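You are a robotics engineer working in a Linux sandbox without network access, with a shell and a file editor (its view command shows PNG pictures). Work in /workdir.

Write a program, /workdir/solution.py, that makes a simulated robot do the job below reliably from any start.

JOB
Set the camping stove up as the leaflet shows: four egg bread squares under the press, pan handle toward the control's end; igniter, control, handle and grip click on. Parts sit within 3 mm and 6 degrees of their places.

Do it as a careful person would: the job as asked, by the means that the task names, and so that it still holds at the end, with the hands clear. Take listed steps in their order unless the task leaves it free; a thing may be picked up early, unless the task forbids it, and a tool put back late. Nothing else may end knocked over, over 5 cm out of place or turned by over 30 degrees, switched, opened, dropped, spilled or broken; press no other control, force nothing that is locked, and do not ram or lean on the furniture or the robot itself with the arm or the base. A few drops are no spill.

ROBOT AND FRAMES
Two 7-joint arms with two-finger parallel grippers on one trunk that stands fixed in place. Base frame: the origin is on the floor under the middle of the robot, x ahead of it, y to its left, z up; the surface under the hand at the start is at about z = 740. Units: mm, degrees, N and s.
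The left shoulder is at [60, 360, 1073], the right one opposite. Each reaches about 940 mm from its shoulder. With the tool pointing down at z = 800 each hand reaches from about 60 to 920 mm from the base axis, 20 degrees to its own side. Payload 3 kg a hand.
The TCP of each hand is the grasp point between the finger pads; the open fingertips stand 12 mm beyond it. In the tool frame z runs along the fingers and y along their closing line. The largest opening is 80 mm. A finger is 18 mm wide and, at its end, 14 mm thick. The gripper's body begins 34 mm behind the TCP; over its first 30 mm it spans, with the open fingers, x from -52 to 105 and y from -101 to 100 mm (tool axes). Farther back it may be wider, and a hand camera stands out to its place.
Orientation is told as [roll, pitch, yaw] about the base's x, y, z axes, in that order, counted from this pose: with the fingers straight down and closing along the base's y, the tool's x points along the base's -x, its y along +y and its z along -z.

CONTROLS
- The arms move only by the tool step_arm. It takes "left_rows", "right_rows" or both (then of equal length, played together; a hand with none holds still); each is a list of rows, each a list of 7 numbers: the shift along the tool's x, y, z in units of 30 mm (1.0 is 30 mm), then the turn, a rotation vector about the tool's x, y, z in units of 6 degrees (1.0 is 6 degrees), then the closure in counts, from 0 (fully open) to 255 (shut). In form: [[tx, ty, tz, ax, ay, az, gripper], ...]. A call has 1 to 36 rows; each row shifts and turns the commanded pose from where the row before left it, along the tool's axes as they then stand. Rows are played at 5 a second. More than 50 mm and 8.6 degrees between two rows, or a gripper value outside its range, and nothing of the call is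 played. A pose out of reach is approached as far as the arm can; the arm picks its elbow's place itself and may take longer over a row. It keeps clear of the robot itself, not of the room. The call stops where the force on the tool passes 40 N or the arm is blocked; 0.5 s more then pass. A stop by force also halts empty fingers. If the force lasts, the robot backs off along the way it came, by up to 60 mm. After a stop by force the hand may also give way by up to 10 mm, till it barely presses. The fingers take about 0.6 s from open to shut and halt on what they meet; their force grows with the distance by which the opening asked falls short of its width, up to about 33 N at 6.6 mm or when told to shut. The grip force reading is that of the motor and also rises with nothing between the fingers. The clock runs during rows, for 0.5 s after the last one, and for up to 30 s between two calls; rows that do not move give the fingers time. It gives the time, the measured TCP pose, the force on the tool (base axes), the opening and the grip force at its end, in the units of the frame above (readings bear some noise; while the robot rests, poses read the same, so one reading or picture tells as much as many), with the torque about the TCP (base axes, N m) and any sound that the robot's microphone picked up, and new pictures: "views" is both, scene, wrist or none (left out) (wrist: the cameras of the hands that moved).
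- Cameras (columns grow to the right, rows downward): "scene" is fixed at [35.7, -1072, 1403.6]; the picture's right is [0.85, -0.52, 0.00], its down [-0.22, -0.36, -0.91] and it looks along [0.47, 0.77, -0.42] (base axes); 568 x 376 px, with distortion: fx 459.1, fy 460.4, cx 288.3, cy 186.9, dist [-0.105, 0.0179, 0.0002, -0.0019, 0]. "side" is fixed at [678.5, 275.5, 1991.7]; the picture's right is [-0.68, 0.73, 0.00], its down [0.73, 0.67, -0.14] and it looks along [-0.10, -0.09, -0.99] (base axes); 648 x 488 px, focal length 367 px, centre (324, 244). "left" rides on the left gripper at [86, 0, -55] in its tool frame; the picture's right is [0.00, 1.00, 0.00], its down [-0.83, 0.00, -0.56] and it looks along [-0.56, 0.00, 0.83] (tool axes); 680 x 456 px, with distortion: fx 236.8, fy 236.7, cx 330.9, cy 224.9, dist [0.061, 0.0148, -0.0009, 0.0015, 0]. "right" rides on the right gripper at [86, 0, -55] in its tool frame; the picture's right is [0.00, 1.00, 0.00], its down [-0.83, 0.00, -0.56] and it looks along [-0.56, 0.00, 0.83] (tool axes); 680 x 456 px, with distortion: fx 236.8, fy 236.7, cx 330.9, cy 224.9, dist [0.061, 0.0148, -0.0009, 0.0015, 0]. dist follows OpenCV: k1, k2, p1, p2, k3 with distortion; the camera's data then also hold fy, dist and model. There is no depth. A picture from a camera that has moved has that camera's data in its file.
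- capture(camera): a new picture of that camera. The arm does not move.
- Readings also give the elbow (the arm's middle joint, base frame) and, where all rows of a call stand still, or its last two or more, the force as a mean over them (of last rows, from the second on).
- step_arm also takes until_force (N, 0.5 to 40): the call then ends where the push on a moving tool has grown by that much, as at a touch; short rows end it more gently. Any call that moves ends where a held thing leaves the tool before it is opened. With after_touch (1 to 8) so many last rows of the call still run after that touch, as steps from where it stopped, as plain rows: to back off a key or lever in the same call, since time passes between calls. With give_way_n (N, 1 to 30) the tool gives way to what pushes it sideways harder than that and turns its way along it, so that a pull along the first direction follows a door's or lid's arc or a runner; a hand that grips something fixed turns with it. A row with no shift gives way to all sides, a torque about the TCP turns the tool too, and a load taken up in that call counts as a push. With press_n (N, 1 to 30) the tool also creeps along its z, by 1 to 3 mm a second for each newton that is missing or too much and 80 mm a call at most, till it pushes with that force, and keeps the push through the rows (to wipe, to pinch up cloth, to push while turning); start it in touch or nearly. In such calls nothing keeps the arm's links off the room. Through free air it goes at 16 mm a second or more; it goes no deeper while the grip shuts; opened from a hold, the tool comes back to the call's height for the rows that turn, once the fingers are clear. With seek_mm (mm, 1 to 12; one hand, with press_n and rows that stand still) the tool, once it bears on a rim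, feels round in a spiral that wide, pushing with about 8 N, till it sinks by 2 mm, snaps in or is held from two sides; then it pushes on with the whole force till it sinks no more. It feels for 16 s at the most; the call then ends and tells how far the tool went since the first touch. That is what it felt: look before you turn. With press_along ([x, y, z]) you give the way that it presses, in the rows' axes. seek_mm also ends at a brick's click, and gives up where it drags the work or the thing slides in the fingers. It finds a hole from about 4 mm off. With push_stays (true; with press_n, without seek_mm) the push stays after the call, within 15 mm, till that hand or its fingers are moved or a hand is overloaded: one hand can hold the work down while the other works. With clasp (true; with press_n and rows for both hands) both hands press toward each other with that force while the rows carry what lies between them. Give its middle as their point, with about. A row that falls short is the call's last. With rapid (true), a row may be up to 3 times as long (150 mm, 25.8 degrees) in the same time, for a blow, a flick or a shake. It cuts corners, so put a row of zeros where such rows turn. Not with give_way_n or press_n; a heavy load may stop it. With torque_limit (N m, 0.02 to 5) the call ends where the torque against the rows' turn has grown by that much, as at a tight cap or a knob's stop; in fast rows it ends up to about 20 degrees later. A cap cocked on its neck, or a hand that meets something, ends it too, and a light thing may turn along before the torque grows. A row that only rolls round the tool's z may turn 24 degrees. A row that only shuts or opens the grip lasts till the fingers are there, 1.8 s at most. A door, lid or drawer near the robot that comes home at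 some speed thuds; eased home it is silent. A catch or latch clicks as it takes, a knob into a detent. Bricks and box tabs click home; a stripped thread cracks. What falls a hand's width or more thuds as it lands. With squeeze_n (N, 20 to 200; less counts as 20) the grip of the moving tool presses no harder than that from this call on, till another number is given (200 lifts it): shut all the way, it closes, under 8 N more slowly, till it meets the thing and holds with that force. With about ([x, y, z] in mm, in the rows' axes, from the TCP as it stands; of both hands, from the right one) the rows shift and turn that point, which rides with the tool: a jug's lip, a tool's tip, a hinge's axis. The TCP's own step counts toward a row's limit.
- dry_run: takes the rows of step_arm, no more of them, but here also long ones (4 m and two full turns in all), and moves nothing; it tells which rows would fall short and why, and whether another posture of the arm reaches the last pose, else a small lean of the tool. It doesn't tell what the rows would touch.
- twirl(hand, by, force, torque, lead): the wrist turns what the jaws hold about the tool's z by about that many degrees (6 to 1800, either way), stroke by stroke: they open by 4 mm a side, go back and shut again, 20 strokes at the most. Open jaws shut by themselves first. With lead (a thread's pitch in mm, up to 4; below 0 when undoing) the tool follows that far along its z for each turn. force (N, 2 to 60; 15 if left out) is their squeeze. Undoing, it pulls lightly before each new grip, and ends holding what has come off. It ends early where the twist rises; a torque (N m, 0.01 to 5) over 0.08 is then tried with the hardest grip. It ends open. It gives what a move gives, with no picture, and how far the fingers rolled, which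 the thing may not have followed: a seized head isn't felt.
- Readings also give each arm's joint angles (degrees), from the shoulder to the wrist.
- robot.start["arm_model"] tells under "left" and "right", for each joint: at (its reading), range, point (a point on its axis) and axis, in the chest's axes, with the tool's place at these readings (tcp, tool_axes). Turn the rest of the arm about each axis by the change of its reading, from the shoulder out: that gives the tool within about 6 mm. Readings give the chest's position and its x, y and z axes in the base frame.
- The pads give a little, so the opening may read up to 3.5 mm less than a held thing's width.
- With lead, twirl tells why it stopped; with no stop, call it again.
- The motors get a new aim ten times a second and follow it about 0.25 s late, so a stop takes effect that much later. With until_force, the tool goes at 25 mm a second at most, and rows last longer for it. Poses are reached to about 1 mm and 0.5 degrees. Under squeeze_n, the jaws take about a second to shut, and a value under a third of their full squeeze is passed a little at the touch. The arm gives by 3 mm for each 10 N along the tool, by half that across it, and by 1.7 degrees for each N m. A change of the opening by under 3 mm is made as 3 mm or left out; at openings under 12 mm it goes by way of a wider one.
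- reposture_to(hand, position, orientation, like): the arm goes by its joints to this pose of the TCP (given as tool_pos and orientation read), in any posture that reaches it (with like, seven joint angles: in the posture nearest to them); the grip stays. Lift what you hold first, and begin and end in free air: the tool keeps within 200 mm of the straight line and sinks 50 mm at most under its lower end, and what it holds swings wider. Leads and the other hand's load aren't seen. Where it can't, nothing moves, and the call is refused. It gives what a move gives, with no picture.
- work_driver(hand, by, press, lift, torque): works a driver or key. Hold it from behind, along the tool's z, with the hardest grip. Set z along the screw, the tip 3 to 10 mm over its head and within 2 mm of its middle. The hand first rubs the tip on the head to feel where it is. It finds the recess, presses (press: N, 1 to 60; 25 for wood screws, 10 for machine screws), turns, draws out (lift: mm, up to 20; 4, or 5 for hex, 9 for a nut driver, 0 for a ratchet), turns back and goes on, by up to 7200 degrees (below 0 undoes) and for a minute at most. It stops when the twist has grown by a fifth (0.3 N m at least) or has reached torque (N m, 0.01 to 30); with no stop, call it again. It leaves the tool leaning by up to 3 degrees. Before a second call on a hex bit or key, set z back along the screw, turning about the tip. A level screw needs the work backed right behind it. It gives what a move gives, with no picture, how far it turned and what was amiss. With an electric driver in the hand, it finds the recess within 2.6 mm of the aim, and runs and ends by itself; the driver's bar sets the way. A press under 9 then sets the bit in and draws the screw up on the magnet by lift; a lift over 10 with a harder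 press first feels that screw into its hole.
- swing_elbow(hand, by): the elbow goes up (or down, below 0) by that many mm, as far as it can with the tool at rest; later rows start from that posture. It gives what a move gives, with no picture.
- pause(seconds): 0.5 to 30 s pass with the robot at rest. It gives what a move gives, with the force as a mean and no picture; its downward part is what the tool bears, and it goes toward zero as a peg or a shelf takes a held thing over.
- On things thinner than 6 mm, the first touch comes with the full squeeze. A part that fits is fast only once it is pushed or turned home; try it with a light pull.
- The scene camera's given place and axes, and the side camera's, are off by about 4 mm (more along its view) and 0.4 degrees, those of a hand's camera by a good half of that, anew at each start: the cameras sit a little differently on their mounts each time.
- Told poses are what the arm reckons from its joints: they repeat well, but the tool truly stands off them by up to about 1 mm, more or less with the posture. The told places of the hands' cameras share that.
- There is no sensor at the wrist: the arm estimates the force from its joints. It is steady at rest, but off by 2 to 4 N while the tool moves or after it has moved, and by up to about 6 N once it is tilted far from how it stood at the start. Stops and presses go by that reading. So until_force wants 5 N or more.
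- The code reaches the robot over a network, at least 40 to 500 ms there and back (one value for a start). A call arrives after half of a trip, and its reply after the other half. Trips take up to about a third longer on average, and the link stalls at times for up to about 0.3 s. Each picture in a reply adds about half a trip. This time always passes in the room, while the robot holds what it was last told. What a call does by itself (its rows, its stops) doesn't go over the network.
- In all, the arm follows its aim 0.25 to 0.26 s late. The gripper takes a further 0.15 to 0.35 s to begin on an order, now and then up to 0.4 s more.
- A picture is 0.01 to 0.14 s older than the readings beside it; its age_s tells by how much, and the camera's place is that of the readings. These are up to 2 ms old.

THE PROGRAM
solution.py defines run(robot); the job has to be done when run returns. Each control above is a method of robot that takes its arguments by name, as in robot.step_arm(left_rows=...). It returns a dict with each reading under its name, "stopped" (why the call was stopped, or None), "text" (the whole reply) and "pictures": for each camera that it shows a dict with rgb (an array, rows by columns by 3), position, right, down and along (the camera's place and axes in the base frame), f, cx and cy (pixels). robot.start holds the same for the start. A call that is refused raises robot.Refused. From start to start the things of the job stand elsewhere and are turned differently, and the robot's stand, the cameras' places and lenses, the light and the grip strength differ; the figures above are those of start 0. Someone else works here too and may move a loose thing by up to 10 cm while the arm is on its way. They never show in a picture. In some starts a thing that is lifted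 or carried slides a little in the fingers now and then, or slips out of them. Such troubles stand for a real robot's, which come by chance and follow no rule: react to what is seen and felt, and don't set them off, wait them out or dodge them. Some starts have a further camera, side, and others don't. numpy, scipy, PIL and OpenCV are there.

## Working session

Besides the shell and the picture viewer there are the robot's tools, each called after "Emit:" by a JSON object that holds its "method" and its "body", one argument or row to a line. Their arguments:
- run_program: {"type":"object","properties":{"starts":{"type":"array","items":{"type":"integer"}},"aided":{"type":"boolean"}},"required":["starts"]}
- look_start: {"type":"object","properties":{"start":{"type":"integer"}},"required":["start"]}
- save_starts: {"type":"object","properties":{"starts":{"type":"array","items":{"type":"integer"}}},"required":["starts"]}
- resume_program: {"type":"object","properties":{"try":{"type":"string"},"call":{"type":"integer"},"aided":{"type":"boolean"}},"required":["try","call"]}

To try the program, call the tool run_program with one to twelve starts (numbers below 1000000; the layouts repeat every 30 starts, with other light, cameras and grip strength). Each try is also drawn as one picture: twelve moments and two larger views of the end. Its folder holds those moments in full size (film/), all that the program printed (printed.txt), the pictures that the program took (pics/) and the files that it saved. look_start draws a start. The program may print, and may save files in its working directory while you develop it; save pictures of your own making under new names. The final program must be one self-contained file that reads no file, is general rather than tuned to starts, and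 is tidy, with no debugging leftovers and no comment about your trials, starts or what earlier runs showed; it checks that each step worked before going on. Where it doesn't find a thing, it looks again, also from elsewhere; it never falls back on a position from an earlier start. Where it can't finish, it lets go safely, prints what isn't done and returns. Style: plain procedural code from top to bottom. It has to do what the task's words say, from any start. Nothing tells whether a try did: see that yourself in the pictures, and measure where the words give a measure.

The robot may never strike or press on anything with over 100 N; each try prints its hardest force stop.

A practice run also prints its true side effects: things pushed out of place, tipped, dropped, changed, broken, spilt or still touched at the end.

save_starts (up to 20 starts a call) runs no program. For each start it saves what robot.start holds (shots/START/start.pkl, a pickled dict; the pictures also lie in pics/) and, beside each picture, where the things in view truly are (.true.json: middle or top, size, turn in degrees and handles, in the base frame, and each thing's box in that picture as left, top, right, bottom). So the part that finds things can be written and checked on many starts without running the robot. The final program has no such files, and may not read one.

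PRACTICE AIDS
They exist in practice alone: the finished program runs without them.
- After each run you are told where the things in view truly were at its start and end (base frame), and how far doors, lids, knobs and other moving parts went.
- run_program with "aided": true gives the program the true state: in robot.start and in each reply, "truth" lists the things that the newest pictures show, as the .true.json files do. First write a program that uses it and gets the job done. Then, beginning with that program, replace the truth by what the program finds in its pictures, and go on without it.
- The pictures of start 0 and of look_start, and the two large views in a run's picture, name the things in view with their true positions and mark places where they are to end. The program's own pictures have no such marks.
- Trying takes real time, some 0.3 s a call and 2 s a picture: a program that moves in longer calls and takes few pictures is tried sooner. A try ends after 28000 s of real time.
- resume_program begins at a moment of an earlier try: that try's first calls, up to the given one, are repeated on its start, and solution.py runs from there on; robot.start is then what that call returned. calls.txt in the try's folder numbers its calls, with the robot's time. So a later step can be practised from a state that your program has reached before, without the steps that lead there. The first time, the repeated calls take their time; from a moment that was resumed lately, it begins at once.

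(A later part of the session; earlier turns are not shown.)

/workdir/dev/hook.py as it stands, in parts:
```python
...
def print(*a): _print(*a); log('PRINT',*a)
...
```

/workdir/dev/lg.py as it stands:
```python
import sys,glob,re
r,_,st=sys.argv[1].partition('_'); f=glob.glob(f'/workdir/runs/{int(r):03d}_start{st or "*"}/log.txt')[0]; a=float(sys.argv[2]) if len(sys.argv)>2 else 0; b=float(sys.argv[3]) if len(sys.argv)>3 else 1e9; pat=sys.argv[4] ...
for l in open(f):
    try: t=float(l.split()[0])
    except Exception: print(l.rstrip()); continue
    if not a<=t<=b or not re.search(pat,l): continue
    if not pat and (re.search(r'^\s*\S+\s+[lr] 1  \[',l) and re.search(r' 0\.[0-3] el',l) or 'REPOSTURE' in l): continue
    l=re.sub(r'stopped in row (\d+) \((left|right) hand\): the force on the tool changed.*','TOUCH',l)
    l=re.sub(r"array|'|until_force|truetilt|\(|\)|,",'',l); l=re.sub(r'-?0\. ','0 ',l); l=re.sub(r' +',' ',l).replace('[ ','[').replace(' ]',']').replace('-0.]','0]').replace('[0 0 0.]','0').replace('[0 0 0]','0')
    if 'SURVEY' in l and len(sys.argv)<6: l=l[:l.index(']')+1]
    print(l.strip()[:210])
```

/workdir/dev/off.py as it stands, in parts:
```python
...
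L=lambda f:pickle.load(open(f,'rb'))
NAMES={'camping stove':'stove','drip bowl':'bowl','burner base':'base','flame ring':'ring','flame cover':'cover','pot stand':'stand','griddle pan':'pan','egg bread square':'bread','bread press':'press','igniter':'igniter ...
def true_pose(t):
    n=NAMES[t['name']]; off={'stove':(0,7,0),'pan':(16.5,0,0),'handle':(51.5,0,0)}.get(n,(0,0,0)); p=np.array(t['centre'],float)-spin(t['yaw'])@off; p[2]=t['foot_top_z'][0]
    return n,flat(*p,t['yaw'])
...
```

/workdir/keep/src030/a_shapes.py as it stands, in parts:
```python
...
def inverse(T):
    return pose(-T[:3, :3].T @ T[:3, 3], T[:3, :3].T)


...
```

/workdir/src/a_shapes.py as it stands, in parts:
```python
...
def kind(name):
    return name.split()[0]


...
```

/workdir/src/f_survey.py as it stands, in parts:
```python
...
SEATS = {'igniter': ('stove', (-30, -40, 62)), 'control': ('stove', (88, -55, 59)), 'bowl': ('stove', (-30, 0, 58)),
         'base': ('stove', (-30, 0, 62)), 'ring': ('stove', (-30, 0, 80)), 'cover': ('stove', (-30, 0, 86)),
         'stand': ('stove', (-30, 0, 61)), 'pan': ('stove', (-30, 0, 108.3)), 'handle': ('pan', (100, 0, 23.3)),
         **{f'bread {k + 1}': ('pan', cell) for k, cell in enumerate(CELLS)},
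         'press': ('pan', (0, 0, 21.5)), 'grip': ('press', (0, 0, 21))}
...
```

Emit:
{"method": "run_program", "body": {
  "starts": [18,19,31,33,38,40],
  "aided": true
}}

```text
start 18: the program ran to its end; ended at 1437 s after 621 calls; force stops 1, the hardest at 40 N; side effects: none; picture: runs/041_start18/film.png
truly, at the start (base frame, mm): camping stove middle [560.0, 17.0, 778.0], turned -5.0 degrees; drip bowl middle [659.0, 420.0, 747.0], turned -84.0 degrees; burner base middle [671.0, -147.0, 751.0], turned 73.0 degrees; flame ring middle [593.0, -246.0, 745.0], turned 82.0 degrees; flame cover middle [714.0, -247.0, 747.0], turned 76.0 degrees; pot stand middle [915.0, 477.0, 763.0], turned 148.0 degrees; griddle pan middle [598.0, 226.0, 756.0], turned -2.0 degrees; egg bread square middle [749.0, 180.0, 749.0], turned 30.0 degrees; egg bread square middle [738.0, 36.0, 749.0], turned -92.0 degrees; egg bread square middle [793.0, -89.0, 749.0], turned 179.0 degrees; egg bread square middle [831.0, -214.0, 749.0], turned 130.0 degrees; bread press middle [919.0, 268.0, 757.0], turned -153.0 degrees; igniter middle [394.0, -167.0, 747.0], turned -88.0 degrees; gas control middle [816.0, -3.0, 750.0], turned 77.0 degrees; griddle handle middle [503.0, -124.0, 748.0], turned -177.0 degrees; press grip middle [824.0, -307.0, 753.0], turned -159.0 degrees
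truly, at the end (base frame, mm): camping stove middle [560.0, 18.0, 778.0], turned -5.0 degrees; drip bowl middle [529.0, 13.0, 805.0], turned -117.0 degrees; burner base middle [529.0, 13.0, 813.0], turned -23.0 degrees; flame ring middle [530.0, 14.0, 825.0], turned 152.0 degrees; pot stand middle [528.0, 13.0, 824.0], turned -93.0 degrees; griddle pan middle [538.0, 19.0, 864.0], turned -5.0 degrees; egg bread square middle [749.0, 180.0, 749.0], turned 30.0 degrees; egg bread square middle [420.0, -218.0, 749.0], turned -150.0 degrees; egg bread square middle [793.0, -89.0, 749.0], turned 179.0 degrees; egg bread square middle [831.0, -214.0, 749.0], turned 130.0 degrees; bread press middle [919.0, 268.0, 757.0], turned -153.0 degrees; igniter middle [526.0, -27.0, 814.0], turned -93.0 degrees; gas control middle [643.0, -52.0, 809.0], turned -5.0 degrees; griddle handle middle [581.0, -209.0, 752.0], turned 4.0 degrees; press grip middle [824.0, -307.0, 753.0], turned -159.0 degrees
handle: it is no longer in the hand
handle: the other hand has no room to hold the pan
handle: the other hand has no room to hold the pan
handle: it is no longer in the hand
handle: it did not click
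handle: it did not click
Not done: pan, handle, bread 1, bread 2, bread 3, bread 4, press, grip
TRUE MISFIT bowl 0.8, base 0.8, ring 0.6, cover 0.6, stand 1.6/2, pan 10.5/0, bread 222.3/35 dz-112, bread 209.1/35 dz-112, bread 237.5/4 dz-112, bread 326.2/-45 dz-112, press 465.2/32 dz-130, igniter 0.8, control 0.9/0, handle 239.2/9 dz-126 tilt90, grip 435.4 dz-152

start 19: the program ran to its end; ended at 1546 s after 854 calls; force stops 0; side effects: none; picture: runs/041_start19/film.png
truly, at the start (base frame, mm): camping stove middle [619.0, 67.0, 778.0], turned -87.0 degrees; drip bowl middle [538.0, 516.0, 747.0], turned -144.0 degrees; burner base middle [578.0, -194.0, 751.0], turned -89.0 degrees; flame ring middle [865.0, -268.0, 745.0], turned 5.0 degrees; flame cover middle [477.0, -154.0, 747.0], turned 164.0 degrees; pot stand middle [880.0, 510.0, 763.0], turned -33.0 degrees; griddle pan middle [571.0, 290.0, 756.0], turned -2.0 degrees; egg bread square middle [775.0, 177.0, 749.0], turned -72.0 degrees; egg bread square middle [584.0, -113.0, 749.0], turned 6.0 degrees; egg bread square middle [755.0, -266.0, 749.0], turned -80.0 degrees; egg bread square middle [691.0, -121.0, 749.0], turned -29.0 degrees; bread press middle [764.0, 308.0, 757.0], turned -93.0 degrees; igniter middle [500.0, -247.0, 747.0], turned -142.0 degrees; gas control middle [792.0, -58.0, 750.0], turned 142.0 degrees; griddle handle middle [430.0, 84.0, 748.0], turned 108.0 degrees; press grip middle [668.0, -235.0, 753.0], turned -157.0 degrees
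truly, at the end (base frame, mm): camping stove middle [618.0, 63.0, 778.0], turned -87.0 degrees; drip bowl middle [609.0, 92.0, 805.0], turned 156.0 degrees; burner base middle [609.0, 92.0, 813.0], turned -133.0 degrees; flame ring middle [609.0, 93.0, 825.0], turned 68.0 degrees; pot stand middle [610.0, 91.0, 824.0], turned 93.0 degrees; griddle pan middle [611.0, 75.0, 864.0], turned -86.0 degrees; egg bread square middle [574.0, 54.0, 861.0], turned 3.0 degrees; egg bread square middle [644.0, 132.0, 861.0], turned 93.0 degrees; egg bread square middle [570.0, 128.0, 861.0], turned -176.0 degrees; egg bread square middle [626.0, -121.0, 749.0], turned -29.0 degrees; bread press middle [764.0, 308.0, 757.0], turned -93.0 degrees; igniter middle [569.0, 90.0, 814.0], turned 29.0 degrees; gas control middle [560.0, -28.0, 809.0], turned -87.0 degrees; griddle handle middle [619.0, -60.0, 878.0], turned -87.0 degrees; press grip middle [668.0, -235.0, 753.0], turned -157.0 degrees; water measure middle [830.0, -365.0, 764.0], turned -90.0 degrees
making way: it is no longer in the hand
bread 4: it is no longer where it was
bread 4: no hand can get at it
bread 4: it is nowhere to be seen
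bread 4: it is nowhere to be seen
bread 4: it is nowhere to be seen
bread 4: it is nowhere to be seen
bread 4: it is nowhere to be seen
bread 4: it is nowhere to be seen
gave up (dev limit)
TRUE MISFIT bowl 0.7, base 0.7, ring 0.6, cover 0.6, stand 1.7/0, pan 1.2/1, bread 0.9/0, bread 1.0/0, bread 0.2/1, bread 179.5/-32 dz-112, press 265.1/-6 dz-130, igniter 0.7, control 0.7/0, handle 2.1/0, grip 332.8 dz-152

start 31: the program ran to its end; ended at 924 s after 511 calls; force stops 0; side effects: none; picture: runs/041_start31/film.png
truly, at the start (base frame, mm): camping stove middle [641.0, -40.0, 778.0], turned -91.0 degrees; drip bowl middle [464.0, 401.0, 747.0], turned 14.0 degrees; burner base middle [546.0, -285.0, 751.0], turned -77.0 degrees; flame ring middle [390.0, -220.0, 745.0], turned -131.0 degrees; flame cover middle [785.0, -395.0, 747.0], turned 81.0 degrees; pot stand middle [894.0, 412.0, 763.0], turned -130.0 degrees; griddle pan middle [618.0, 193.0, 756.0], turned 4.0 degrees; egg bread square middle [787.0, 62.0, 749.0], turned -87.0 degrees; egg bread square middle [790.0, -33.0, 749.0], turned 45.0 degrees; egg bread square middle [632.0, -304.0, 749.0], turned -89.0 degrees; egg bread square middle [713.0, -289.0, 749.0], turned -84.0 degrees; bread press middle [823.0, 203.0, 757.0], turned -91.0 degrees; igniter middle [450.0, -25.0, 747.0], turned -151.0 degrees; gas control middle [406.0, -119.0, 750.0], turned 45.0 degrees; griddle handle middle [666.0, -202.0, 748.0], turned 7.0 degrees; press grip middle [712.0, -387.0, 753.0], turned 111.0 degrees
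truly, at the end (base frame, mm): camping stove middle [641.0, -40.0, 778.0], turned -91.0 degrees; drip bowl middle [634.0, -11.0, 805.0], turned -77.0 degrees; burner base middle [634.0, -10.0, 813.0], turned -47.0 degrees; flame ring middle [634.0, -11.0, 825.0], turned 169.0 degrees; pot stand middle [635.0, -11.0, 824.0], turned -1.0 degrees; griddle pan middle [634.0, -28.0, 864.0], turned -90.0 degrees; egg bread square middle [672.0, -48.0, 861.0], turned 0.0 degrees; egg bread square middle [596.0, -47.0, 861.0], turned -90.0 degrees; egg bread square middle [598.0, 27.0, 861.0], turned -90.0 degrees; bread press middle [633.0, -11.0, 887.0], turned 0.0 degrees; igniter middle [594.0, -10.0, 814.0], turned 74.0 degrees; gas control middle [578.0, -128.0, 809.0], turned -91.0 degrees; griddle handle middle [632.0, -163.0, 878.0], turned -91.0 degrees; press grip middle [633.0, -11.0, 905.0], turned 20.0 degrees
The stove is set up.
TRUE MISFIT bowl 1.2, base 0.5, ring 1.2, cover 0.5, stand 1.2/0, pan 1.7/1, bread 0.6/1, bread 1.3/0, bread 0.3/1, bread 1.4/1, press 1.9/1, igniter 1.0, control 1.2/0, handle 1.6/0, grip 1.9

start 33: the program ran to its end; ended at 1187 s after 627 calls; force stops 0; side effects: none; picture: runs/041_start33/film.png
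truly, at the start (base frame, mm): camping stove middle [652.0, 58.0, 778.0], turned -90.0 degrees; drip bowl middle [635.0, 526.0, 747.0], turned -99.0 degrees; burner base middle [552.0, -148.0, 751.0], turned -51.0 degrees; flame ring middle [451.0, -23.0, 745.0], turned -36.0 degrees; flame cover middle [761.0, -190.0, 747.0], turned -98.0 degrees; pot stand middle [839.0, 508.0, 763.0], turned -90.0 degrees; griddle pan middle [565.0, 311.0, 756.0], turned 168.0 degrees; egg bread square middle [802.0, 175.0, 749.0], turned -84.0 degrees; egg bread square middle [795.0, 94.0, 749.0], turned -83.0 degrees; egg bread square middle [802.0, 19.0, 749.0], turned -87.0 degrees; egg bread square middle [800.0, -113.0, 749.0], turned -99.0 degrees; bread press middle [792.0, 320.0, 757.0], turned 75.0 degrees; igniter middle [450.0, -232.0, 747.0], turned 119.0 degrees; gas control middle [786.0, -309.0, 750.0], turned 123.0 degrees; griddle handle middle [696.0, -241.0, 748.0], turned 93.0 degrees; press grip middle [892.0, -299.0, 753.0], turned -9.0 degrees
truly, at the end (base frame, mm): camping stove middle [652.0, 58.0, 778.0], turned -90.0 degrees; drip bowl middle [647.0, 88.0, 805.0], turned -129.0 degrees; burner base middle [646.0, 88.0, 813.0], turned -126.0 degrees; flame ring middle [646.0, 88.0, 825.0], turned -66.0 degrees; pot stand middle [646.0, 87.0, 824.0], turned 0.0 degrees; griddle pan middle [647.0, 71.0, 864.0], turned -90.0 degrees; egg bread square middle [683.0, 50.0, 861.0], turned 90.0 degrees; egg bread square middle [608.0, 52.0, 861.0], turned 90.0 degrees; egg bread square middle [610.0, 126.0, 861.0], turned -90.0 degrees; bread press middle [647.0, 88.0, 887.0], turned 0.0 degrees; igniter middle [606.0, 88.0, 814.0], turned -44.0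 degrees; gas control middle [590.0, -30.0, 809.0], turned -90.0 degrees; griddle handle middle [646.0, -64.0, 878.0], turned -90.0 degrees; press grip middle [647.0, 88.0, 905.0], turned -114.0 degrees; white hen egg middle [575.0, -447.0, 775.0], turned -90.0 degrees; brown hen egg middle [575.0, -535.0, 775.0], turned -90.0 degrees
igniter: it is no longer where it was
control: it is no longer where it was
The stove is set up.
TRUE MISFIT bowl 2.0, base 1.0, ring 1.0, cover 1.0, stand 1.4/0, pan 2.1/0, bread 0.6/-0, bread 1.7/-0, bread 1.5/-0, bread 2.6/0, press 2.0/0, igniter 1.0, control 0.0/0, handle 1.1/0, grip 2.0

start 38: the program ran to its end; ended at 1078 s after 567 calls; force stops 0; side effects: none; picture: runs/041_start38/film.png
truly, at the start (base frame, mm): camping stove middle [649.0, 73.0, 778.0], turned -87.0 degrees; drip bowl middle [566.0, 535.0, 747.0], turned -7.0 degrees; burner base middle [459.0, -1.0, 751.0], turned -93.0 degrees; flame ring middle [660.0, -236.0, 745.0], turned 0.0 degrees; flame cover middle [562.0, -195.0, 747.0], turned -60.0 degrees; pot stand middle [857.0, 526.0, 763.0], turned -82.0 degrees; griddle pan middle [642.0, 312.0, 756.0], turned -6.0 degrees; egg bread square middle [803.0, 186.0, 749.0], turned -79.0 degrees; egg bread square middle [809.0, 106.0, 749.0], turned -90.0 degrees; egg bread square middle [804.0, -26.0, 749.0], turned -100.0 degrees; egg bread square middle [844.0, -294.0, 749.0], turned 23.0 degrees; bread press middle [848.0, 326.0, 757.0], turned -72.0 degrees; igniter middle [646.0, -176.0, 747.0], turned 159.0 degrees; gas control middle [773.0, -176.0, 750.0], turned -105.0 degrees; griddle handle middle [357.0, -43.0, 748.0], turned 117.0 degrees; press grip middle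 [699.0, -308.0, 753.0], turned -149.0 degrees
truly, at the end (base frame, mm): camping stove middle [649.0, 73.0, 778.0], turned -87.0 degrees; drip bowl middle [641.0, 103.0, 805.0], turned -64.0 degrees; burner base middle [641.0, 103.0, 813.0], turned -143.0 degrees; flame ring middle [642.0, 103.0, 825.0], turned 63.0 degrees; pot stand middle [640.0, 102.0, 824.0], turned 4.0 degrees; griddle pan middle [642.0, 86.0, 864.0], turned -87.0 degrees; egg bread square middle [605.0, 66.0, 861.0], turned 3.0 degrees; egg bread square middle [679.0, 68.0, 861.0], turned 93.0 degrees; egg bread square middle [602.0, 140.0, 861.0], turned 93.0 degrees; bread press middle [640.0, 104.0, 887.0], turned 93.0 degrees; igniter middle [601.0, 101.0, 814.0], turned 29.0 degrees; gas control middle [592.0, -18.0, 809.0], turned -87.0 degrees; griddle handle middle [648.0, -48.0, 878.0], turned -88.0 degrees; press grip middle [640.0, 104.0, 905.0], turned 123.0 degrees; white hen egg middle [575.0, -447.0, 775.0], turned -90.0 degrees; brown hen egg middle [575.0, -535.0, 775.0], turned -90.0 degrees
base: it is no longer in the hand
The stove is set up.
TRUE MISFIT bowl 0.7, base 0.7, ring 1.6, cover 1.6, stand 0.7/1, pan 0.7/0, bread 2.9/0, bread 1.4/0, bread 3.1/0, bread 2.1/0, press 1.5/0, igniter 0.7, control 0.3/0, handle 0.9/-1, grip 1.5

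start 40: the program ran to its end; ended at 1361 s after 627 calls; force stops 1, the hardest at 40 N; side effects: none; picture: runs/041_start40/film.png
truly, at the start (base frame, mm): camping stove middle [632.0, 78.0, 778.0], turned -89.0 degrees; drip bowl middle [547.0, 510.0, 747.0], turned -90.0 degrees; burner base middle [558.0, -218.0, 751.0], turned -58.0 degrees; flame ring middle [392.0, -53.0, 745.0], turned -48.0 degrees; flame cover middle [700.0, -284.0, 747.0], turned -84.0 degrees; pot stand middle [853.0, 512.0, 763.0], turned -88.0 degrees; griddle pan middle [636.0, 295.0, 756.0], turned 0.0 degrees; egg bread square middle [779.0, 135.0, 749.0], turned -99.0 degrees; egg bread square middle [582.0, -126.0, 749.0], turned -93.0 degrees; egg bread square middle [701.0, -201.0, 749.0], turned 157.0 degrees; egg bread square middle [794.0, -18.0, 749.0], turned -172.0 degrees; bread press middle [823.0, 329.0, 757.0], turned -86.0 degrees; igniter middle [493.0, 51.0, 747.0], turned 29.0 degrees; gas control middle [776.0, -85.0, 750.0], turned -89.0 degrees; griddle handle middle [882.0, -284.0, 748.0], turned -142.0 degrees; press grip middle [772.0, -193.0, 753.0], turned 164.0 degrees
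truly, at the end (base frame, mm): camping stove middle [641.0, 49.0, 778.0], turned -90.0 degrees; drip bowl middle [635.0, 79.0, 805.0], turned -168.0 degrees; burner base middle [634.0, 78.0, 813.0], turned -43.0 degrees; pot stand middle [635.0, 79.0, 824.0], turned -2.0 degrees; griddle pan middle [635.0, 63.0, 864.0], turned -90.0 degrees; egg bread square middle [672.0, 43.0, 861.0], turned 0.0 degrees; egg bread square middle [599.0, 117.0, 861.0], turned 180.0 degrees; egg bread square middle [597.0, 44.0, 861.0], turned 90.0 degrees; bread press middle [634.0, 78.0, 887.0], turned 0.0 degrees; igniter middle [594.0, 79.0, 814.0], turned -31.0 degrees; gas control middle [579.0, -39.0, 809.0], turned -90.0 degrees; griddle handle middle [634.0, -72.0, 878.0], turned -91.0 degrees; press grip middle [634.0, 78.0, 905.0], turned 135.0 degrees; white hen egg middle [575.0, -447.0, 775.0], turned -90.0 degrees; brown hen egg middle [575.0, -535.0, 775.0], turned -90.0 degrees
igniter: the stove is no longer where it was
The stove is set up.
TRUE MISFIT bowl 1.0, base 1.0, ring 1.0, cover 1.0, stand 1.0/-2, pan 1.1/0, bread 1.6/0, bread 0.6/-0, bread 2.6/-0, bread 2.7/-0, press 1.0/0, igniter 0.0, control 0.0/0, handle 1.0/-1, grip 1.0
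```

```bash
cd /workdir; python3 dev/lg.py 041_18 0 2000 'PRINT|PLAN (handle|pan)|DRAG|SURVEY|MISFIT pan' | cut -c1-170
```

```text
42.0 SURVEY missing []
195.7 PLAN handle left layover c33.0 take [459.5 -127.5 761.5 12.3 -4.2 -176.4] put [440.7 356.2 761.5 -7.9 10.3 -30]
533.0 PLAN pan left final c1.1 take [584.4 305.9 759.9 -8.7 10.3 -1.8] put [536.5 91.2 868.2 -8.2 10.7 -4.5]
569.5 MISFIT pan 0.6 0.9 0.6
569.5 PLAN handle left final c5.4 take [357.6 401.6 756.1 8.4 14.8 -209.4] put [631.2 6.7 887.7 1.2 17. -184.]
610.8 PRINT handle: it is no longer in the hand
657.6 SURVEY missing []
657.6 PLAN handle left final c6.6 take [624.1 328.6 755.4 9.9 -1. -96.] put [630.4 6.9 887. 0.7 10 -4.1]
703.3 PRINT handle: the other hand has no room to hold the pan
761.6 SURVEY missing []
761.6 PLAN handle left final c7.7 take [622.5 330.3 755.4 9.9 -1.3 -97.5] put [629.4 6.4 887. 0.7 10 -4.2]
792.3 PLAN handle left final c7.6 take [626. 325.4 755.4 9.9 -1.3 -97.6] put [629.4 6.4 887. 0.7 10 -4.2]
817.9 PRINT handle: the other hand has no room to hold the pan
878.0 SURVEY missing []
878.0 PLAN handle left final c7.7 take [625.2 330.5 755.4 9.9 -1.2 83.] put [630.2 6.5 887. 0.7 10 -184.]
909.5 PLAN handle left final c7.6 take [628.9 332.7 755.4 9.9 -1.2 83.1] put [630.2 6.5 887. 0.7 10 -184.]
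933.0 PRINT handle: it is no longer in the hand
974.4 SURVEY missing []
974.4 PLAN handle left final c14.9 take [591.8 334.2 755.4 9.5 3. -72.6] put [629.9 6.7 887. 0.7 10 -4.1]
1004.5 PLAN handle left final c14.9 take [595.8 335.8 755.4 9.5 3. -72.5] put [629.9 6.7 887. 0.7 10 -4.1]
1015.5 PLAN handle left final c14.9 take [593.4 342.9 755.4 9.5 3. -72.5] put [629.9 6.7 887. 0.7 10 -4.1]
1084.1 PRINT handle: it did not click
1150.6 SURVEY missing []
1150.6 PLAN handle left layover c20.5 take [598.6 333.9 754. 0 0 107.3] put [528.5 -212.5 754. 0 0 -180]
1222.5 PLAN handle right final c2.6 take [524.8 -212.5 755.4 -0.7 10 183.8] put [629.5 6.2 887. 0.6 10 176.4]
1316.0 PRINT handle: it did not click
1392.7 SURVEY missing []
1392.7 PLAN handle right final c3.5 take [528. -207.5 756.1 -1.3 17. 184.3] put [630 10.5 887.7 1. 17. 176.6]
1436.0 PRINT Not done: pan handle bread 1 bread 2 bread 3 bread 4 press grip
1436.0 PRINT TRUE MISFIT bowl 0.8 base 0.8 ring 0.6 cover 0.6 stand 1.6/2 pan 10.5/0 bread 222.3/35 dz-112 bread 209.1/35 dz-112 bread 237.5/4 dz-112 bread 326.2/-45 dz-1
```

View /workdir/runs/041_start18/film.png

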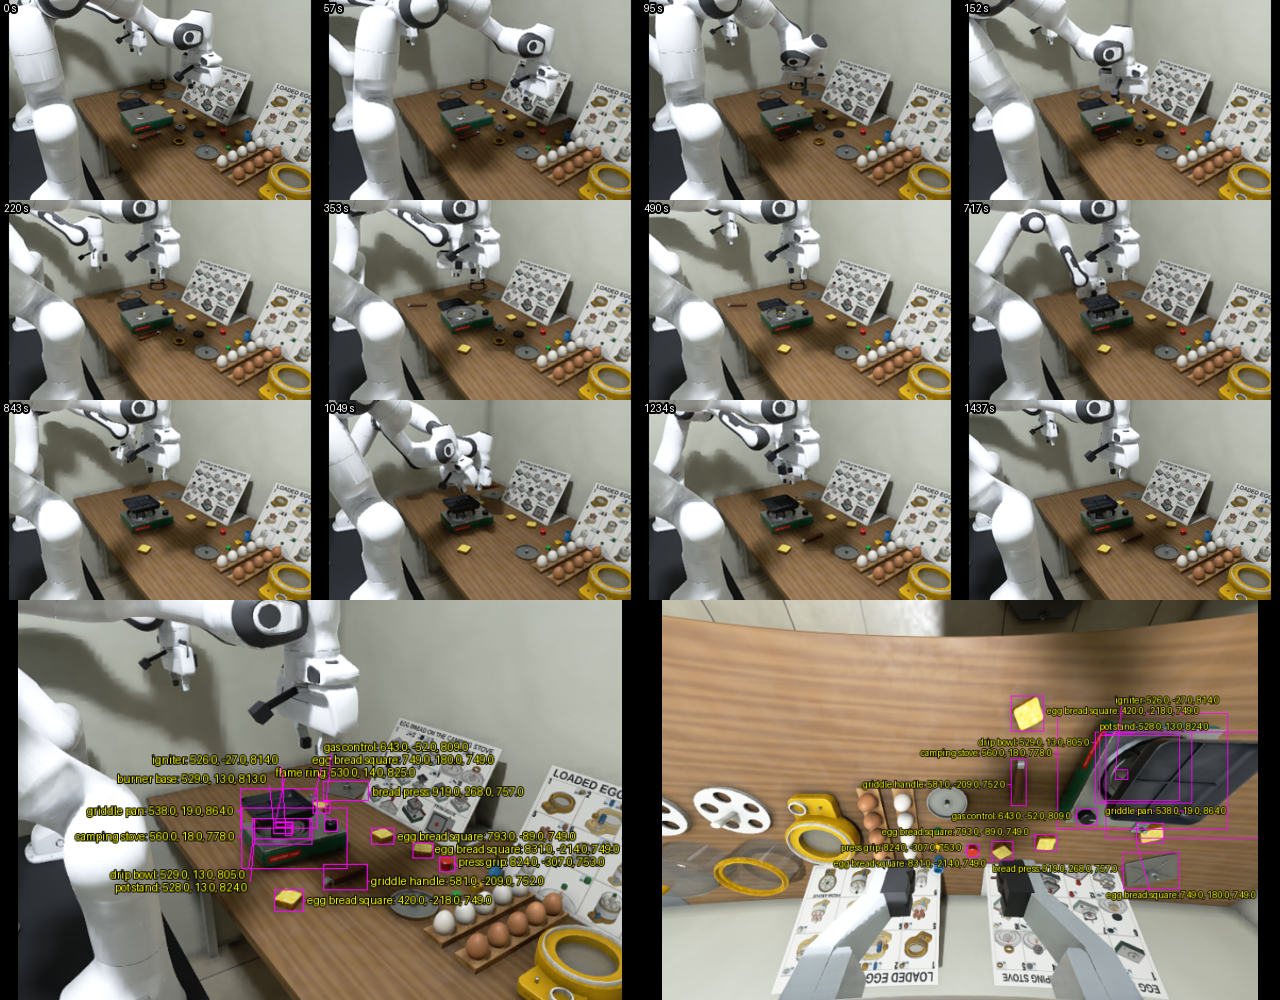

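```bash
cd /workdir && ls -l --time-style=+%H:%M runs/04[01]*/film.png | awk '{print $6,$7}'; python3 dev/lg.py 041_18 585 705 | grep -v "fit handle v.*\[.*\] \[.*\] | err.*XX" | cut -c1-160; echo; python3 dev/lg.py 041_18 1015 1100 | cut -c1-160
```

```text
00:00 runs/040_start12/film.png
00:00 runs/040_start16/film.png
00:00 runs/040_start6/film.png
00:00 runs/041_start18/film.png
00:00 runs/041_start19/film.png
00:00 runs/041_start31/film.png
00:00 runs/041_start33/film.png
00:00 runs/041_start38/film.png
00:00 runs/041_start40/film.png
594.7 fit handle v [50] s=0.56 d [-0.3 0.1 0] 0 | err [-0.6 0.9] z 0.0 yaw 0.6 0
599.9 l 9 {: 7} [357.0 401.5 756.4] F [-2.3 0.8 -1.5] gap 39.0 0.0 el33
601.4 l 1 [357.0 401.4 756.4] F [-2.1 0.8 -1.5] gap 22.6 33.0 el33
603.4 load handle prior | err [-0.4 0.7] z 0.2 yaw -0.4 0 gap 22.6
603.4 fit handle v [51] s=0.51 d [-1.6 1.1 0.7] [0.7 0.9 -0.4] | err [-2.2 1.5] z 0.9 yaw -0.9 0
603.4 fit handle v [51] s=0.53 d [-6.5 3.7 0] [0.2 0 0] | err [-6.9 4.3] z 0.2 yaw -0.5 0
609.0 l 8 [518.8 166.9 938.8] F [-3.0 1.4 -2.3] gap 0.0 25.4 el2 thud thud stopped in row 7 left hand: the held thing left the tool; the commanded pose is now t
610.8 load handle prior | err [-46.1 -122.3] z 183.6 yaw 83.7 90 gap 0.0
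610.8 fit handle v [52] s=0.05 d [0 -0.2 0.1] [0 -1.7 -5.5] | err [-47.5 -127.3] z 183.7 yaw 78.2 90
610.8 fit handle v [52] s=0.22 d [3.1 -0.7 3.6] [-3.3 -13.9 -0.5] | err [-44.6 -123.2] z 187.2 yaw 83.1 90
610.8 PRINT handle: it is no longer in the hand
657.6 SURVEY missing []
657.6 PLAN handle left final c6.6 take [624.1 328.6 755.4 9.9 -1. -96.] put [630.4 6.9 887. 0.7 10 -4.1]
688.0 fit handle v [60] s=0.43 d [-0.6 -2.8 0] [0 0 -1.6] | err [2.8 -1.8] z 1.0 yaw 0.5 90
688.0 fit handle v [60] s=0.43 d [0 -0.1 0] 0 | err [2.8 -1.9] z 1.0 yaw 0.5 90
688.0 fit handle v [60] s=0.42 d [-0.1 -0.5 0] 0 | err [2.7 -2.3] z 16.2 yaw 0.5 90
692.9 l 8 {: 7} [623.2 325.4 755.1] F [-0.8 1.7 -0.9] gap 38.9 0.1 el38
694.5 l 1 [623.3 325.3 755.3] F [-0.5 1.5 -0.5] gap 16.9 33.2 el38
696.3 load handle prior | err [0.2 -0.8] z 0.9 yaw 0.3 90 gap 16.9
696.3 fit handle v [61] s=0.21 d [0.3 2.2 0.2] [-0.1 0 1.7] | err [2.1 1.2] z 1.1 yaw 2.0 90
696.3 fit handle v [61] s=0.66 d [0.3 1.6 -5.2] [8.6 -1.2 0.6] | err [1.1 1.3] z -4.3 yaw 0.9 90
703.3 load handle prior | err [2.9 -0.2] z -3.4 yaw 0.9 90 gap 16.9
703.3 fit handle v [62] s=0.56 d [0.7 -0.1 0] [-0.2 -0.9 0.1] | err [3.6 -0.3] z -3.4 yaw 1.0 90
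703.3 fit handle v [62] s=0.63 d [1.2 -0.3 -2.2] [-0.6 -1.9 0.1] | err [4.1 -0.4] z -5.6 yaw 1.0 90
703.3 fit pan v [62] s=0.67 d [-0.8 -0.3 0] [0 0 0.1] | err [-2.3 0.6] z 0.3 yaw 0.0 0
703.3 PRINT handle: the other hand has no room to hold the pan

1015.5 fit handle v [93] s=0.32 d [-1.4 3.7 0] 0 | err [4.7 9.8] z 1.0 yaw 0.5 90
1015.5 fit handle v [93] s=0.38 d [-1. 3.5 0] 0 | err [3.6 13.3] z 1.0 yaw 0.5 90
1015.5 fit handle v [93] s=0.36 d [-0.9 3.3 0] 0 | err [3.8 13.1] z 16.2 yaw 0.5 90
1015.5 PLAN handle left final c14.9 take [593.4 342.9 755.4 9.5 3. -72.5] put [629.9 6.7 887. 0.7 10 -4.1]
1025.7 fit handle v [94] s=0.40 d [0 2.2 0] [0 0 -0.5] | err [3.2 15.4] z 1.0 yaw -0.0 90
1025.7 fit handle v [94] s=0.41 d [-0.2 0.4 0] 0 | err [3.1 15.8] z 1.0 yaw -0.0 90
1025.7 fit handle v [94] s=0.38 d [-0.3 1.2 0] 0 | err [2.9 16.5] z 16.2 yaw -0.0 90
1030.8 l 8 {: 7} [593.2 345.1 755.9] F [-1.2 1.8 -1.0] gap 38.7 0.0 el17
1034.1 load handle prior | err [-1.4 15.4] z 6.7 yaw 3.0 90 gap 16.3
1034.1 fit handle v [95] s=0.28 d [0.2 -1.5 -0.2] [1.5 0.6 -4.5] | err [-5.1 13.] z 6.5 yaw -1.5 90
1034.1 fit handle v [95] s=0.43 d [0.4 -1.7 1.] [13.4 4.5 -1.5] | err [-2.8 14.9] z 7.7 yaw 1.4 90
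1040.7 load handle prior | err [-13.8 4.1] z 5.9 yaw 2.9 90 gap 16.3
1040.7 fit handle v [96] s=0.18 d [0.4 -0.1 -0.1] [-0.1 0.4 0] | err [-13.4 4.] z 5.8 yaw 2.9 90
1040.7 fit handle v [96] s=0.32 d [1.9 -0.1 2.5] [0.9 9.7 1.2] | err [-12.5 5.2] z 8.4 yaw 4.2 90
1040.7 fit pan v [96] s=0.66 d [-0.1 0 0] [0 0 0.3] | err [-2.1 0.7] z 0.3 yaw 0.2 0
1043.5 r 1 [399.6 -369.6 1150.1] F [0.6 -1.1 -3.0] gap 0.0 25.6 el9
1058.6 r 9 {: 6} [490.1 -35.0 869.5] F [-0.1 0.6 -1.4] gap 0.0 25.5 el17 TOUCH
1060.7 r 6 {press_n: 20 push_stays: True} [490.1 -35.2 869.0] F [2.1 -1.5 20.3] gap 0.0 25.2 el17
1060.7 load handle prior | err [-14.3 3.6] z 5.9 yaw 2.8 90 gap 16.3
1060.7 fit handle v [97] s=0.18 d [0.6 0.1 -0.1] [0.2 0.6 0.1] | err [-13.7 3.8] z 5.8 yaw 2.9 90
1060.7 fit handle v [97] s=0.27 d [2.6 -0.2 2.9] [0.7 7.7 1.] | err [-12.1 4.3] z 8.7 yaw 3.8 90
1060.7 fit pan v [97] s=0.62 d [-0.2 -1.1 0] 0 | err [-2.3 -0.3] z 0.3 yaw 0.2 0
1065.5 l 9 {: 6} [630.6 6.1 896.9] F [-2.5 1.7 -2.6] gap 16.3 32.7 el5 TOUCH
1073.5 l 3 {press_n: 12 seek_mm: 5} [637.8 6.9 885.2] F [-1.2 1.3 -3.1] gap 16.3 32.7 el5 stopped in row 3 left hand: it sank and bears again or is held from tw
1075.6 l 6 {press_n: 10} [639.3 7.3 881.9] F [-0.7 1.1 9.6] gap 16.3 32.9 el6
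1077.8 l 6 {press_n: 15} [639.3 7.3 881.8] F [-0.7 0.9 14.6] gap 16.3 32.5 el5
1079.9 l 6 {press_n: 20} [639.2 7.3 881.8] F [-0.3 2.5 21.2] gap 16.3 33.4 el5
1082.0 l 6 {press_n: 25} [639.2 7.2 881.7] F [-2.0 3.5 24.9] gap 16.3 32.8 el5
1084.1 l 6 {press_n: 30} [639.2 7.2 881.7] F [-1.2 2.9 29.5] gap 16.3 32.9 el6
1084.1 PRINT handle: it did not click
```

```bash
cd /workdir && python3 dev/lg.py 041_19 0 2000 'PRINT|PLAN bread 4|DRAG|SURVEY' | cut -c1-150 | tail -22 | head -12; ls runs/041_start19/w*.pkl | tr '\n' ' '; python3 dev/lg.py 041_19 0 2000 'fit stove' | awk '{print $1,$5,$6,$8,$9,$10,$16,$17}' | tr '\n' ';'
```

```text
940.4 PLAN bread 4 right final c3.3 take [691.2 -121.7 758.4 8.4 14.8 150.3] put [650.2 56.9 870.3 -0.9 17. 183.1]
940.4 PLAN bread 4 right final c3.3 take [691.2 -121.7 758.4 8.4 14.8 150.3] put [650.2 56.9 870.3 -0.9 17. 183.1]
961.7 PRINT bread 4: it is no longer where it was
1004.5 SURVEY missing []
1004.5 PLAN bread 4 None
1004.5 PLAN bread 4 None
1004.5 DRAG bread 4 None
1004.5 PRINT bread 4: no hand can get at it
1092.6 SURVEY missing [bread 4]
1092.6 PRINT bread 4: it is nowhere to be seen
1181.5 SURVEY missing [bread 4]
1181.5 PRINT bread 4: it is nowhere to be seen
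runs/041_start19/w007.pkl runs/041_start19/w034.pkl runs/041_start19/w094.pkl runs/041_start19/w107.pkl runs/041_start19/w120.pkl runs/041_start19/w133.pkl runs/041_start19/w146.pkl runs/041_start19/w159.pkl runs/041_start19/w172.pkl 130.0 [18] s=0.68 [0.1 0 0] z 0.0;187.3 [21] s=0.57 [0.2 1.1 0] [0.1 0.2];412.8 [41] s=0.61 [0.1 0.6 0] z 0.0;419.4 [42] s=0.68 [0 -0.1 0] [0 -0.3];433.9 [43] s=0.65 [0.2 -0.2 0] [0.2 0.4];464.9 [46] s=0.69 [0.6 0.5 0] [0.8 0.9];490.2 [47] s=0.72 [-1.3 -3.5 0] [0.5 0.4];510.6 [50] s=0.78 [-0.7 -0.1 0] z 0.0;517.1 [51] s=0.74 0 0 | yaw -0.1;535.2 [54] s=0.75 [0.1 0.3 0] [-0.1 0.5];541.8 [55] s=0.77 [0 -0.2 0] z 0.0;586.8 [58] s=0.74 [-0.1 -0.7 0] [-0.2 -0.4];593.6 [59] s=0.78 [0.1 0.1 0] [-0.1 -0.2];612.6 [62] s=0.72 [0 1.5 0] [-0.1 1.3];624.3 [63] s=0.70 [0.2 0 0] [0.1 0.3];646.2 [64] s=0.72 [0.2 -0.2 0] [0.1 0.1];668.8 [65] s=0.71 [0.1 0 0] [0.1 0.2];752.4 [70] s=0.72 [0.3 0.6 0] z 0.0;786.9 [71] s=0.68 [-0.2 -0.3 0] [-0.1 0.1];
```

```bash
cd /workdir && python3 dev/lg.py 041_38 0 2000 'MISFIT (bread|pan|press)|fit (pan|stove)' | cut -c1-120 | tail -32; python3 dev/lg.py 041_38 0 2000 'fit bread' | grep "z 0\.[0-9] \|z -0" | tail -22 | cut -c1-120
```

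```text
702.0 fit pan v [66] s=0.71 d [1.3 -0.5 0] [0 0 -0.1] | err [0.2 0.3] z 0.3 yaw -0.0 0
702.0 MISFIT pan 0.6 1.3 -0.1
741.3 fit pan v [69] s=0.68 d [0.5 0.1 0] 0 | err [0.7 0.4] z 0.3 yaw -0.0 0
748.7 fit pan v [70] s=0.69 d [-0.1 0.5 0] [0 0 -0.3] | err [0.2 0.8] z 0.3 yaw -0.3 0
748.7 MISFIT bread 1 3.3 1.3 -0.3
759.8 fit pan v [71] s=0.66 d [-0.4 0.2 0] [0 0 -0.1] | err [0 0.7] z 0.3 yaw -0.2 0
759.8 MISFIT bread 1 -0.3 1.4 -0.1
792.5 fit pan v [74] s=0.72 d [0.3 0.6 0] [0 0 0.1] | err [0.5 1.2] z 0.3 yaw -0.1 0
799.8 fit pan v [75] s=0.71 d [0.6 0.5 0] 0 | err [0.9 1.3] z 0.3 yaw -0.1 0
799.8 MISFIT bread 2 4.1 -0.1 0.3
811.2 fit pan v [76] s=0.70 d [-0.2 0 0] [0 0 0.2] | err [0.3 0.9] z 0.3 yaw 0.1 0
811.2 MISFIT bread 2 -0.9 -0.3 0.1
854.5 fit pan v [80] s=0.72 d [-0.9 0.5 0] [0 0 0.1] | err [-0.4 1.5] z 0.3 yaw 0.1 0
861.6 fit pan v [81] s=0.71 d [-0.6 0.7 0] 0 | err [-0.4 1.8] z 0.3 yaw -0.0 0
861.6 MISFIT bread 3 -0.8 4.7 -0.2
872.9 fit pan v [82] s=0.69 d [-1.2 0.8 0] 0 | err [-1.2 2.1] z 0.3 yaw -0.0 0
872.9 MISFIT bread 3 -1.1 -0.1 -0.2
900.9 fit pan v [85] s=0.73 d [-0.6 -0.8 0] [0 0 -0.3] | err [-1.2 0.8] z 0.3 yaw -0.3 0
908.3 fit pan v [86] s=0.71 d [-0.3 -0.2 0] [0 0 -0.3] | err [-1.1 1.1] z 0.3 yaw -0.4 0
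908.3 MISFIT bread 4 -3.3 -0.7 0.1
920.5 fit pan v [87] s=0.68 d [0 -0.1 0] [0 0 -0.1] | err [-0.9 1.1] z 0.3 yaw -0.3 0
920.5 MISFIT bread 4 0.1 -0.8 0.2
923.0 fit stove v [88] s=0.67 d [-0.4 0.5 0] [0 0 -0.1] | err [-0.7 1.2] z 0.0 yaw -0.1 0
923.0 fit pan v [88] s=0.68 d [-1.1 0.2 0] [0 0 0.4] | err [-1.9 1.6] z 0.3 yaw 0.1 0
923.0 MISFIT pan -0.6 -0.7 0.1
950.5 fit pan v [91] s=0.80 d [0 -0.5 0] [0 0 -0.1] | err [-2. 1.] z 0.3 yaw 0.0 0
961.3 fit pan v [92] s=0.69 d [0.8 -0.5 0] [0 0 0.4] | err [-1.1 0.5] z 0.3 yaw 0.4 0
961.3 MISFIT press 0.1 -0.6 -0.2
1036.1 fit pan v [96] s=0.74 d [0 0.7 0] [0 0 -0.1] | err [-1.1 1.3] z 0.3 yaw 0.3 0
1036.1 MISFIT press -4.4 -3.5 -0.1
1070.0 fit pan v [97] s=0.68 d [-0.2 -0.1 0] [0 0 -0.1] | err [-1.2 1.1] z 0.3 yaw 0.2 0
1070.0 MISFIT press -0.3 -1.0 0.3
732.5 fit bread 1 v [68] s=0.55 d [0 -0.2 0] [0.1 0 0] | err [0.7 -1.4] z -0.1 yaw 0.3 0
748.7 fit bread 1 v [70] s=0.74 d [0.7 1.4 0] [0 0 -0.4] | err [0.9 0.4] z -0.1 yaw -0.4 0
759.8 fit bread 1 v [71] s=0.75 d [0 0.3 0] [0 0 0.2] | err [0.7 0] z -0.1 yaw -0.1 0
769.7 fit bread 2 v [72] s=0.72 d [0.5 0.1 0] [0 0 -0.3] | err [0.9 0.1] z 0.0 yaw -0.1 0
780.3 fit bread 2 v [73] s=0.47 d [-0.2 0.1 -0.2] 0 | err [0.2 0.4] z 0.9 yaw -0.1 0
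792.5 fit bread 2 v [74] s=0.51 d [0.4 0 -4.1] [-0.1 0.9 0] | err [-0.3 -0.5] z 0.2 yaw 0.1 1
799.8 fit bread 2 v [75] s=0.77 d [0.6 0.6 0] [0 0 0.3] | err [0.5 -0.3] z -0.1 yaw 0.2 0
811.2 fit bread 2 v [76] s=0.73 d [-0.3 0.9 0] [0 0 -0.2] | err [0 -0.4] z -0.1 yaw 0.1 0
836.0 fit bread 3 v [77] s=0.72 d [1.1 0.2 0] 0 | err [0.1 0.4] z 0.0 yaw 0.2 0
847.3 fit bread 3 v [78] s=0.67 d [-0.5 -0.1 -6.1] [0 0.2 0] | err [-0.8 0.3] z -0.2 yaw 0.0 0
848.8 fit bread 3 v [79] s=0.67 d [-0.1 0 0] 0 | err [-0.9 0.4] z -0.2 yaw 0.0 0
848.8 fit bread 3 v [79] s=0.67 d [-0.2 -0.1 -0.2] [0 0.1 0] | err [-1. 0.3] z -0.3 yaw 0.0 0
854.5 fit bread 3 v [80] s=0.49 d [0 -0.1 0] 0 | err [-0.6 -0.6] z -0.6 yaw -0.2 0
861.6 fit bread 3 v [81] s=0.73 d [0 0.4 0] [0 0 -0.2] | err [-0.3 0.2] z -0.1 yaw -0.2 0
872.9 fit bread 3 v [82] s=0.74 d [-0.3 0.4 0] 0 | err [-0.2 0.4] z -0.1 yaw -0.2 0
880.4 fit bread 4 v [83] s=0.65 d [1.2 0.2 0] [0 0 -0.2] | err [-0.2 0.2] z 0.0 yaw -0.3 0
890.3 fit bread 4 v [84] s=0.63 d [0 0.1 0] 0 | err [0.4 0] z -0.3 yaw -0.0 0
890.3 fit bread 4 v [84] s=0.63 d [0.1 0.1 0.1] 0 | err [0.5 0] z -0.2 yaw -0.0 0
900.9 fit bread 4 v [85] s=0.61 d [0 0 0.1] 0 | err [-0.6 -0.2] z 0.1 yaw 0.2 0
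900.9 fit bread 4 v [85] s=0.60 d [-0.3 0 0.3] [0 0.3 0] | err [-0.9 -0.3] z 0.3 yaw 0.2 0
908.3 fit bread 4 v [86] s=0.77 d [-0.1 -1.3 0] 0 | err [-0.3 0.2] z -0.1 yaw -0.0 0
920.5 fit bread 4 v [87] s=0.78 d [-0.1 -0.2 0] [0 0 0.1] | err [-0.2 -0.2] z -0.1 yaw 0.1 0
```

```bash
cd /workdir && cat > tmp/acc.py <<'E'
exec(open('/workdir/dev/off.py').read())
import re
R=[]
for d in sorted(sum((glob.glob(f'runs/{p}_*') for p in sys.argv[1:]),[])):
    log=open(d+'/log.txt').read()
    if 'MISFIT press' not in log: continue
    meas={}
    for m in re.finditer(r' MISFIT (bread \d|\w+) (\S+) (\S+) (\S+)',log):
        try: meas[m[1]]=np.array([float(m[k]) for k in(2,3,4)])
        except ValueError: pass
    seen={}; breads=[]
    for f in sorted(glob.glob(d+'/v*.pkl')):
        tr=L(f)['truth']
        if not tr: continue
        for t in (tr['things'] if isinstance(tr,dict) else tr):
            if t['name'] in NAMES:
                n,T=true_pose(t)
                if n=='bread':
                    if 'stove' in seen and abs(T[2,3]-852)<3:
                        q=(inverse(seen['stove'])@T)[:2,3]+[30,0]; seen[f'bread {1+2*(q[0]>0)+(q[1]>0)}']=T
                else: seen[n]=T
    S=seen['stove']; P=seen['pan']
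    for n in meas:
        if n not in seen: continue
        c=np.array(SEATS[n][1][:2]) if SEATS[n][0]=='pan' else np.zeros(2)
        R.append((d[5:],kind(n),meas[n][:2],(inverse(S)@seen[n])[:2,3]+[30,0]-c,(inverse(P)@seen[n])[:2,3]-c,np.sign(c)))
rms=lambda a:np.sqrt((np.array(a)**2).mean(0)).round(2)
for k in ('bowl','base','ring','cover','stand','pan','bread','press'):
    r=[x for x in R if x[1]==k]; m,s,p,g=(np.array([x[i] for x in r]) for i in(2,3,4,5))
    e=(s+p)/2-m if k in('bread','press') else s-m
    print(f'{k:6}',len(r),'meas',rms(m),'true/stove',rms(s),'max',np.linalg.norm(s,axis=1).max().round(1),'true/pan',rms(p),'max',np.linalg.norm(p,axis=1).max().round(1),'meas err',rms(e),'mean',e.mean(0).round(2), ('outward meas',(m*g).mean(0).round(2),'err',(e*g).mean(0).round(2)) if k=='bread' else '')
E
python3 tmp/acc.py 035 036 037 039 040 041
```

```text
bowl   16 meas [0.45 0.68] true/stove [0.61 0.83] max 2.0 true/pan [0.98 0.77] max 2.5 meas err [0.46 0.59] mean [-0.14 -0.06] 
base   16 meas [0.35 0.47] true/stove [0.4  0.55] max 1.1 true/pan [0.99 0.66] max 2.0 meas err [0.49 0.69] mean [-0.08  0.25] 
ring   16 meas [0.33 0.48] true/stove [0.38 0.88] max 1.6 true/pan [1.01 0.86] max 2.5 meas err [0.48 0.85] mean [0.04 0.13] 
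cover  16 meas [0.24 0.78] true/stove [0.37 0.99] max 1.7 true/pan [1.07 1.05] max 2.5 meas err [0.41 0.44] mean [0.04 0.05] 
stand  16 meas [0.6  0.78] true/stove [0.86 0.98] max 2.2 true/pan [1.16 1.  ] max 3.2 meas err [0.53 0.46] mean [-0.12  0.11] 
pan    16 meas [0.79 0.68] true/stove [1.   0.89] max 2.3 true/pan [0. 0.] max 0.0 meas err [0.89 0.8 ] mean [0.03 0.14] 
bread  64 meas [0.62 0.61] true/stove [1.22 0.93] max 3.2 true/pan [1.28 0.92] max 3.1 meas err [0.85 0.62] mean [-0.59 -0.09] ('outward meas', array([-0.21, -0.31]), 'err', array([-0.08,  0.16]))
press  16 meas [0.7  1.11] true/stove [0.96 0.99] max 2.4 true/pan [0.92 0.81] max 1.9 meas err [0.66 0.76] mean [-0.4  -0.46] 
```

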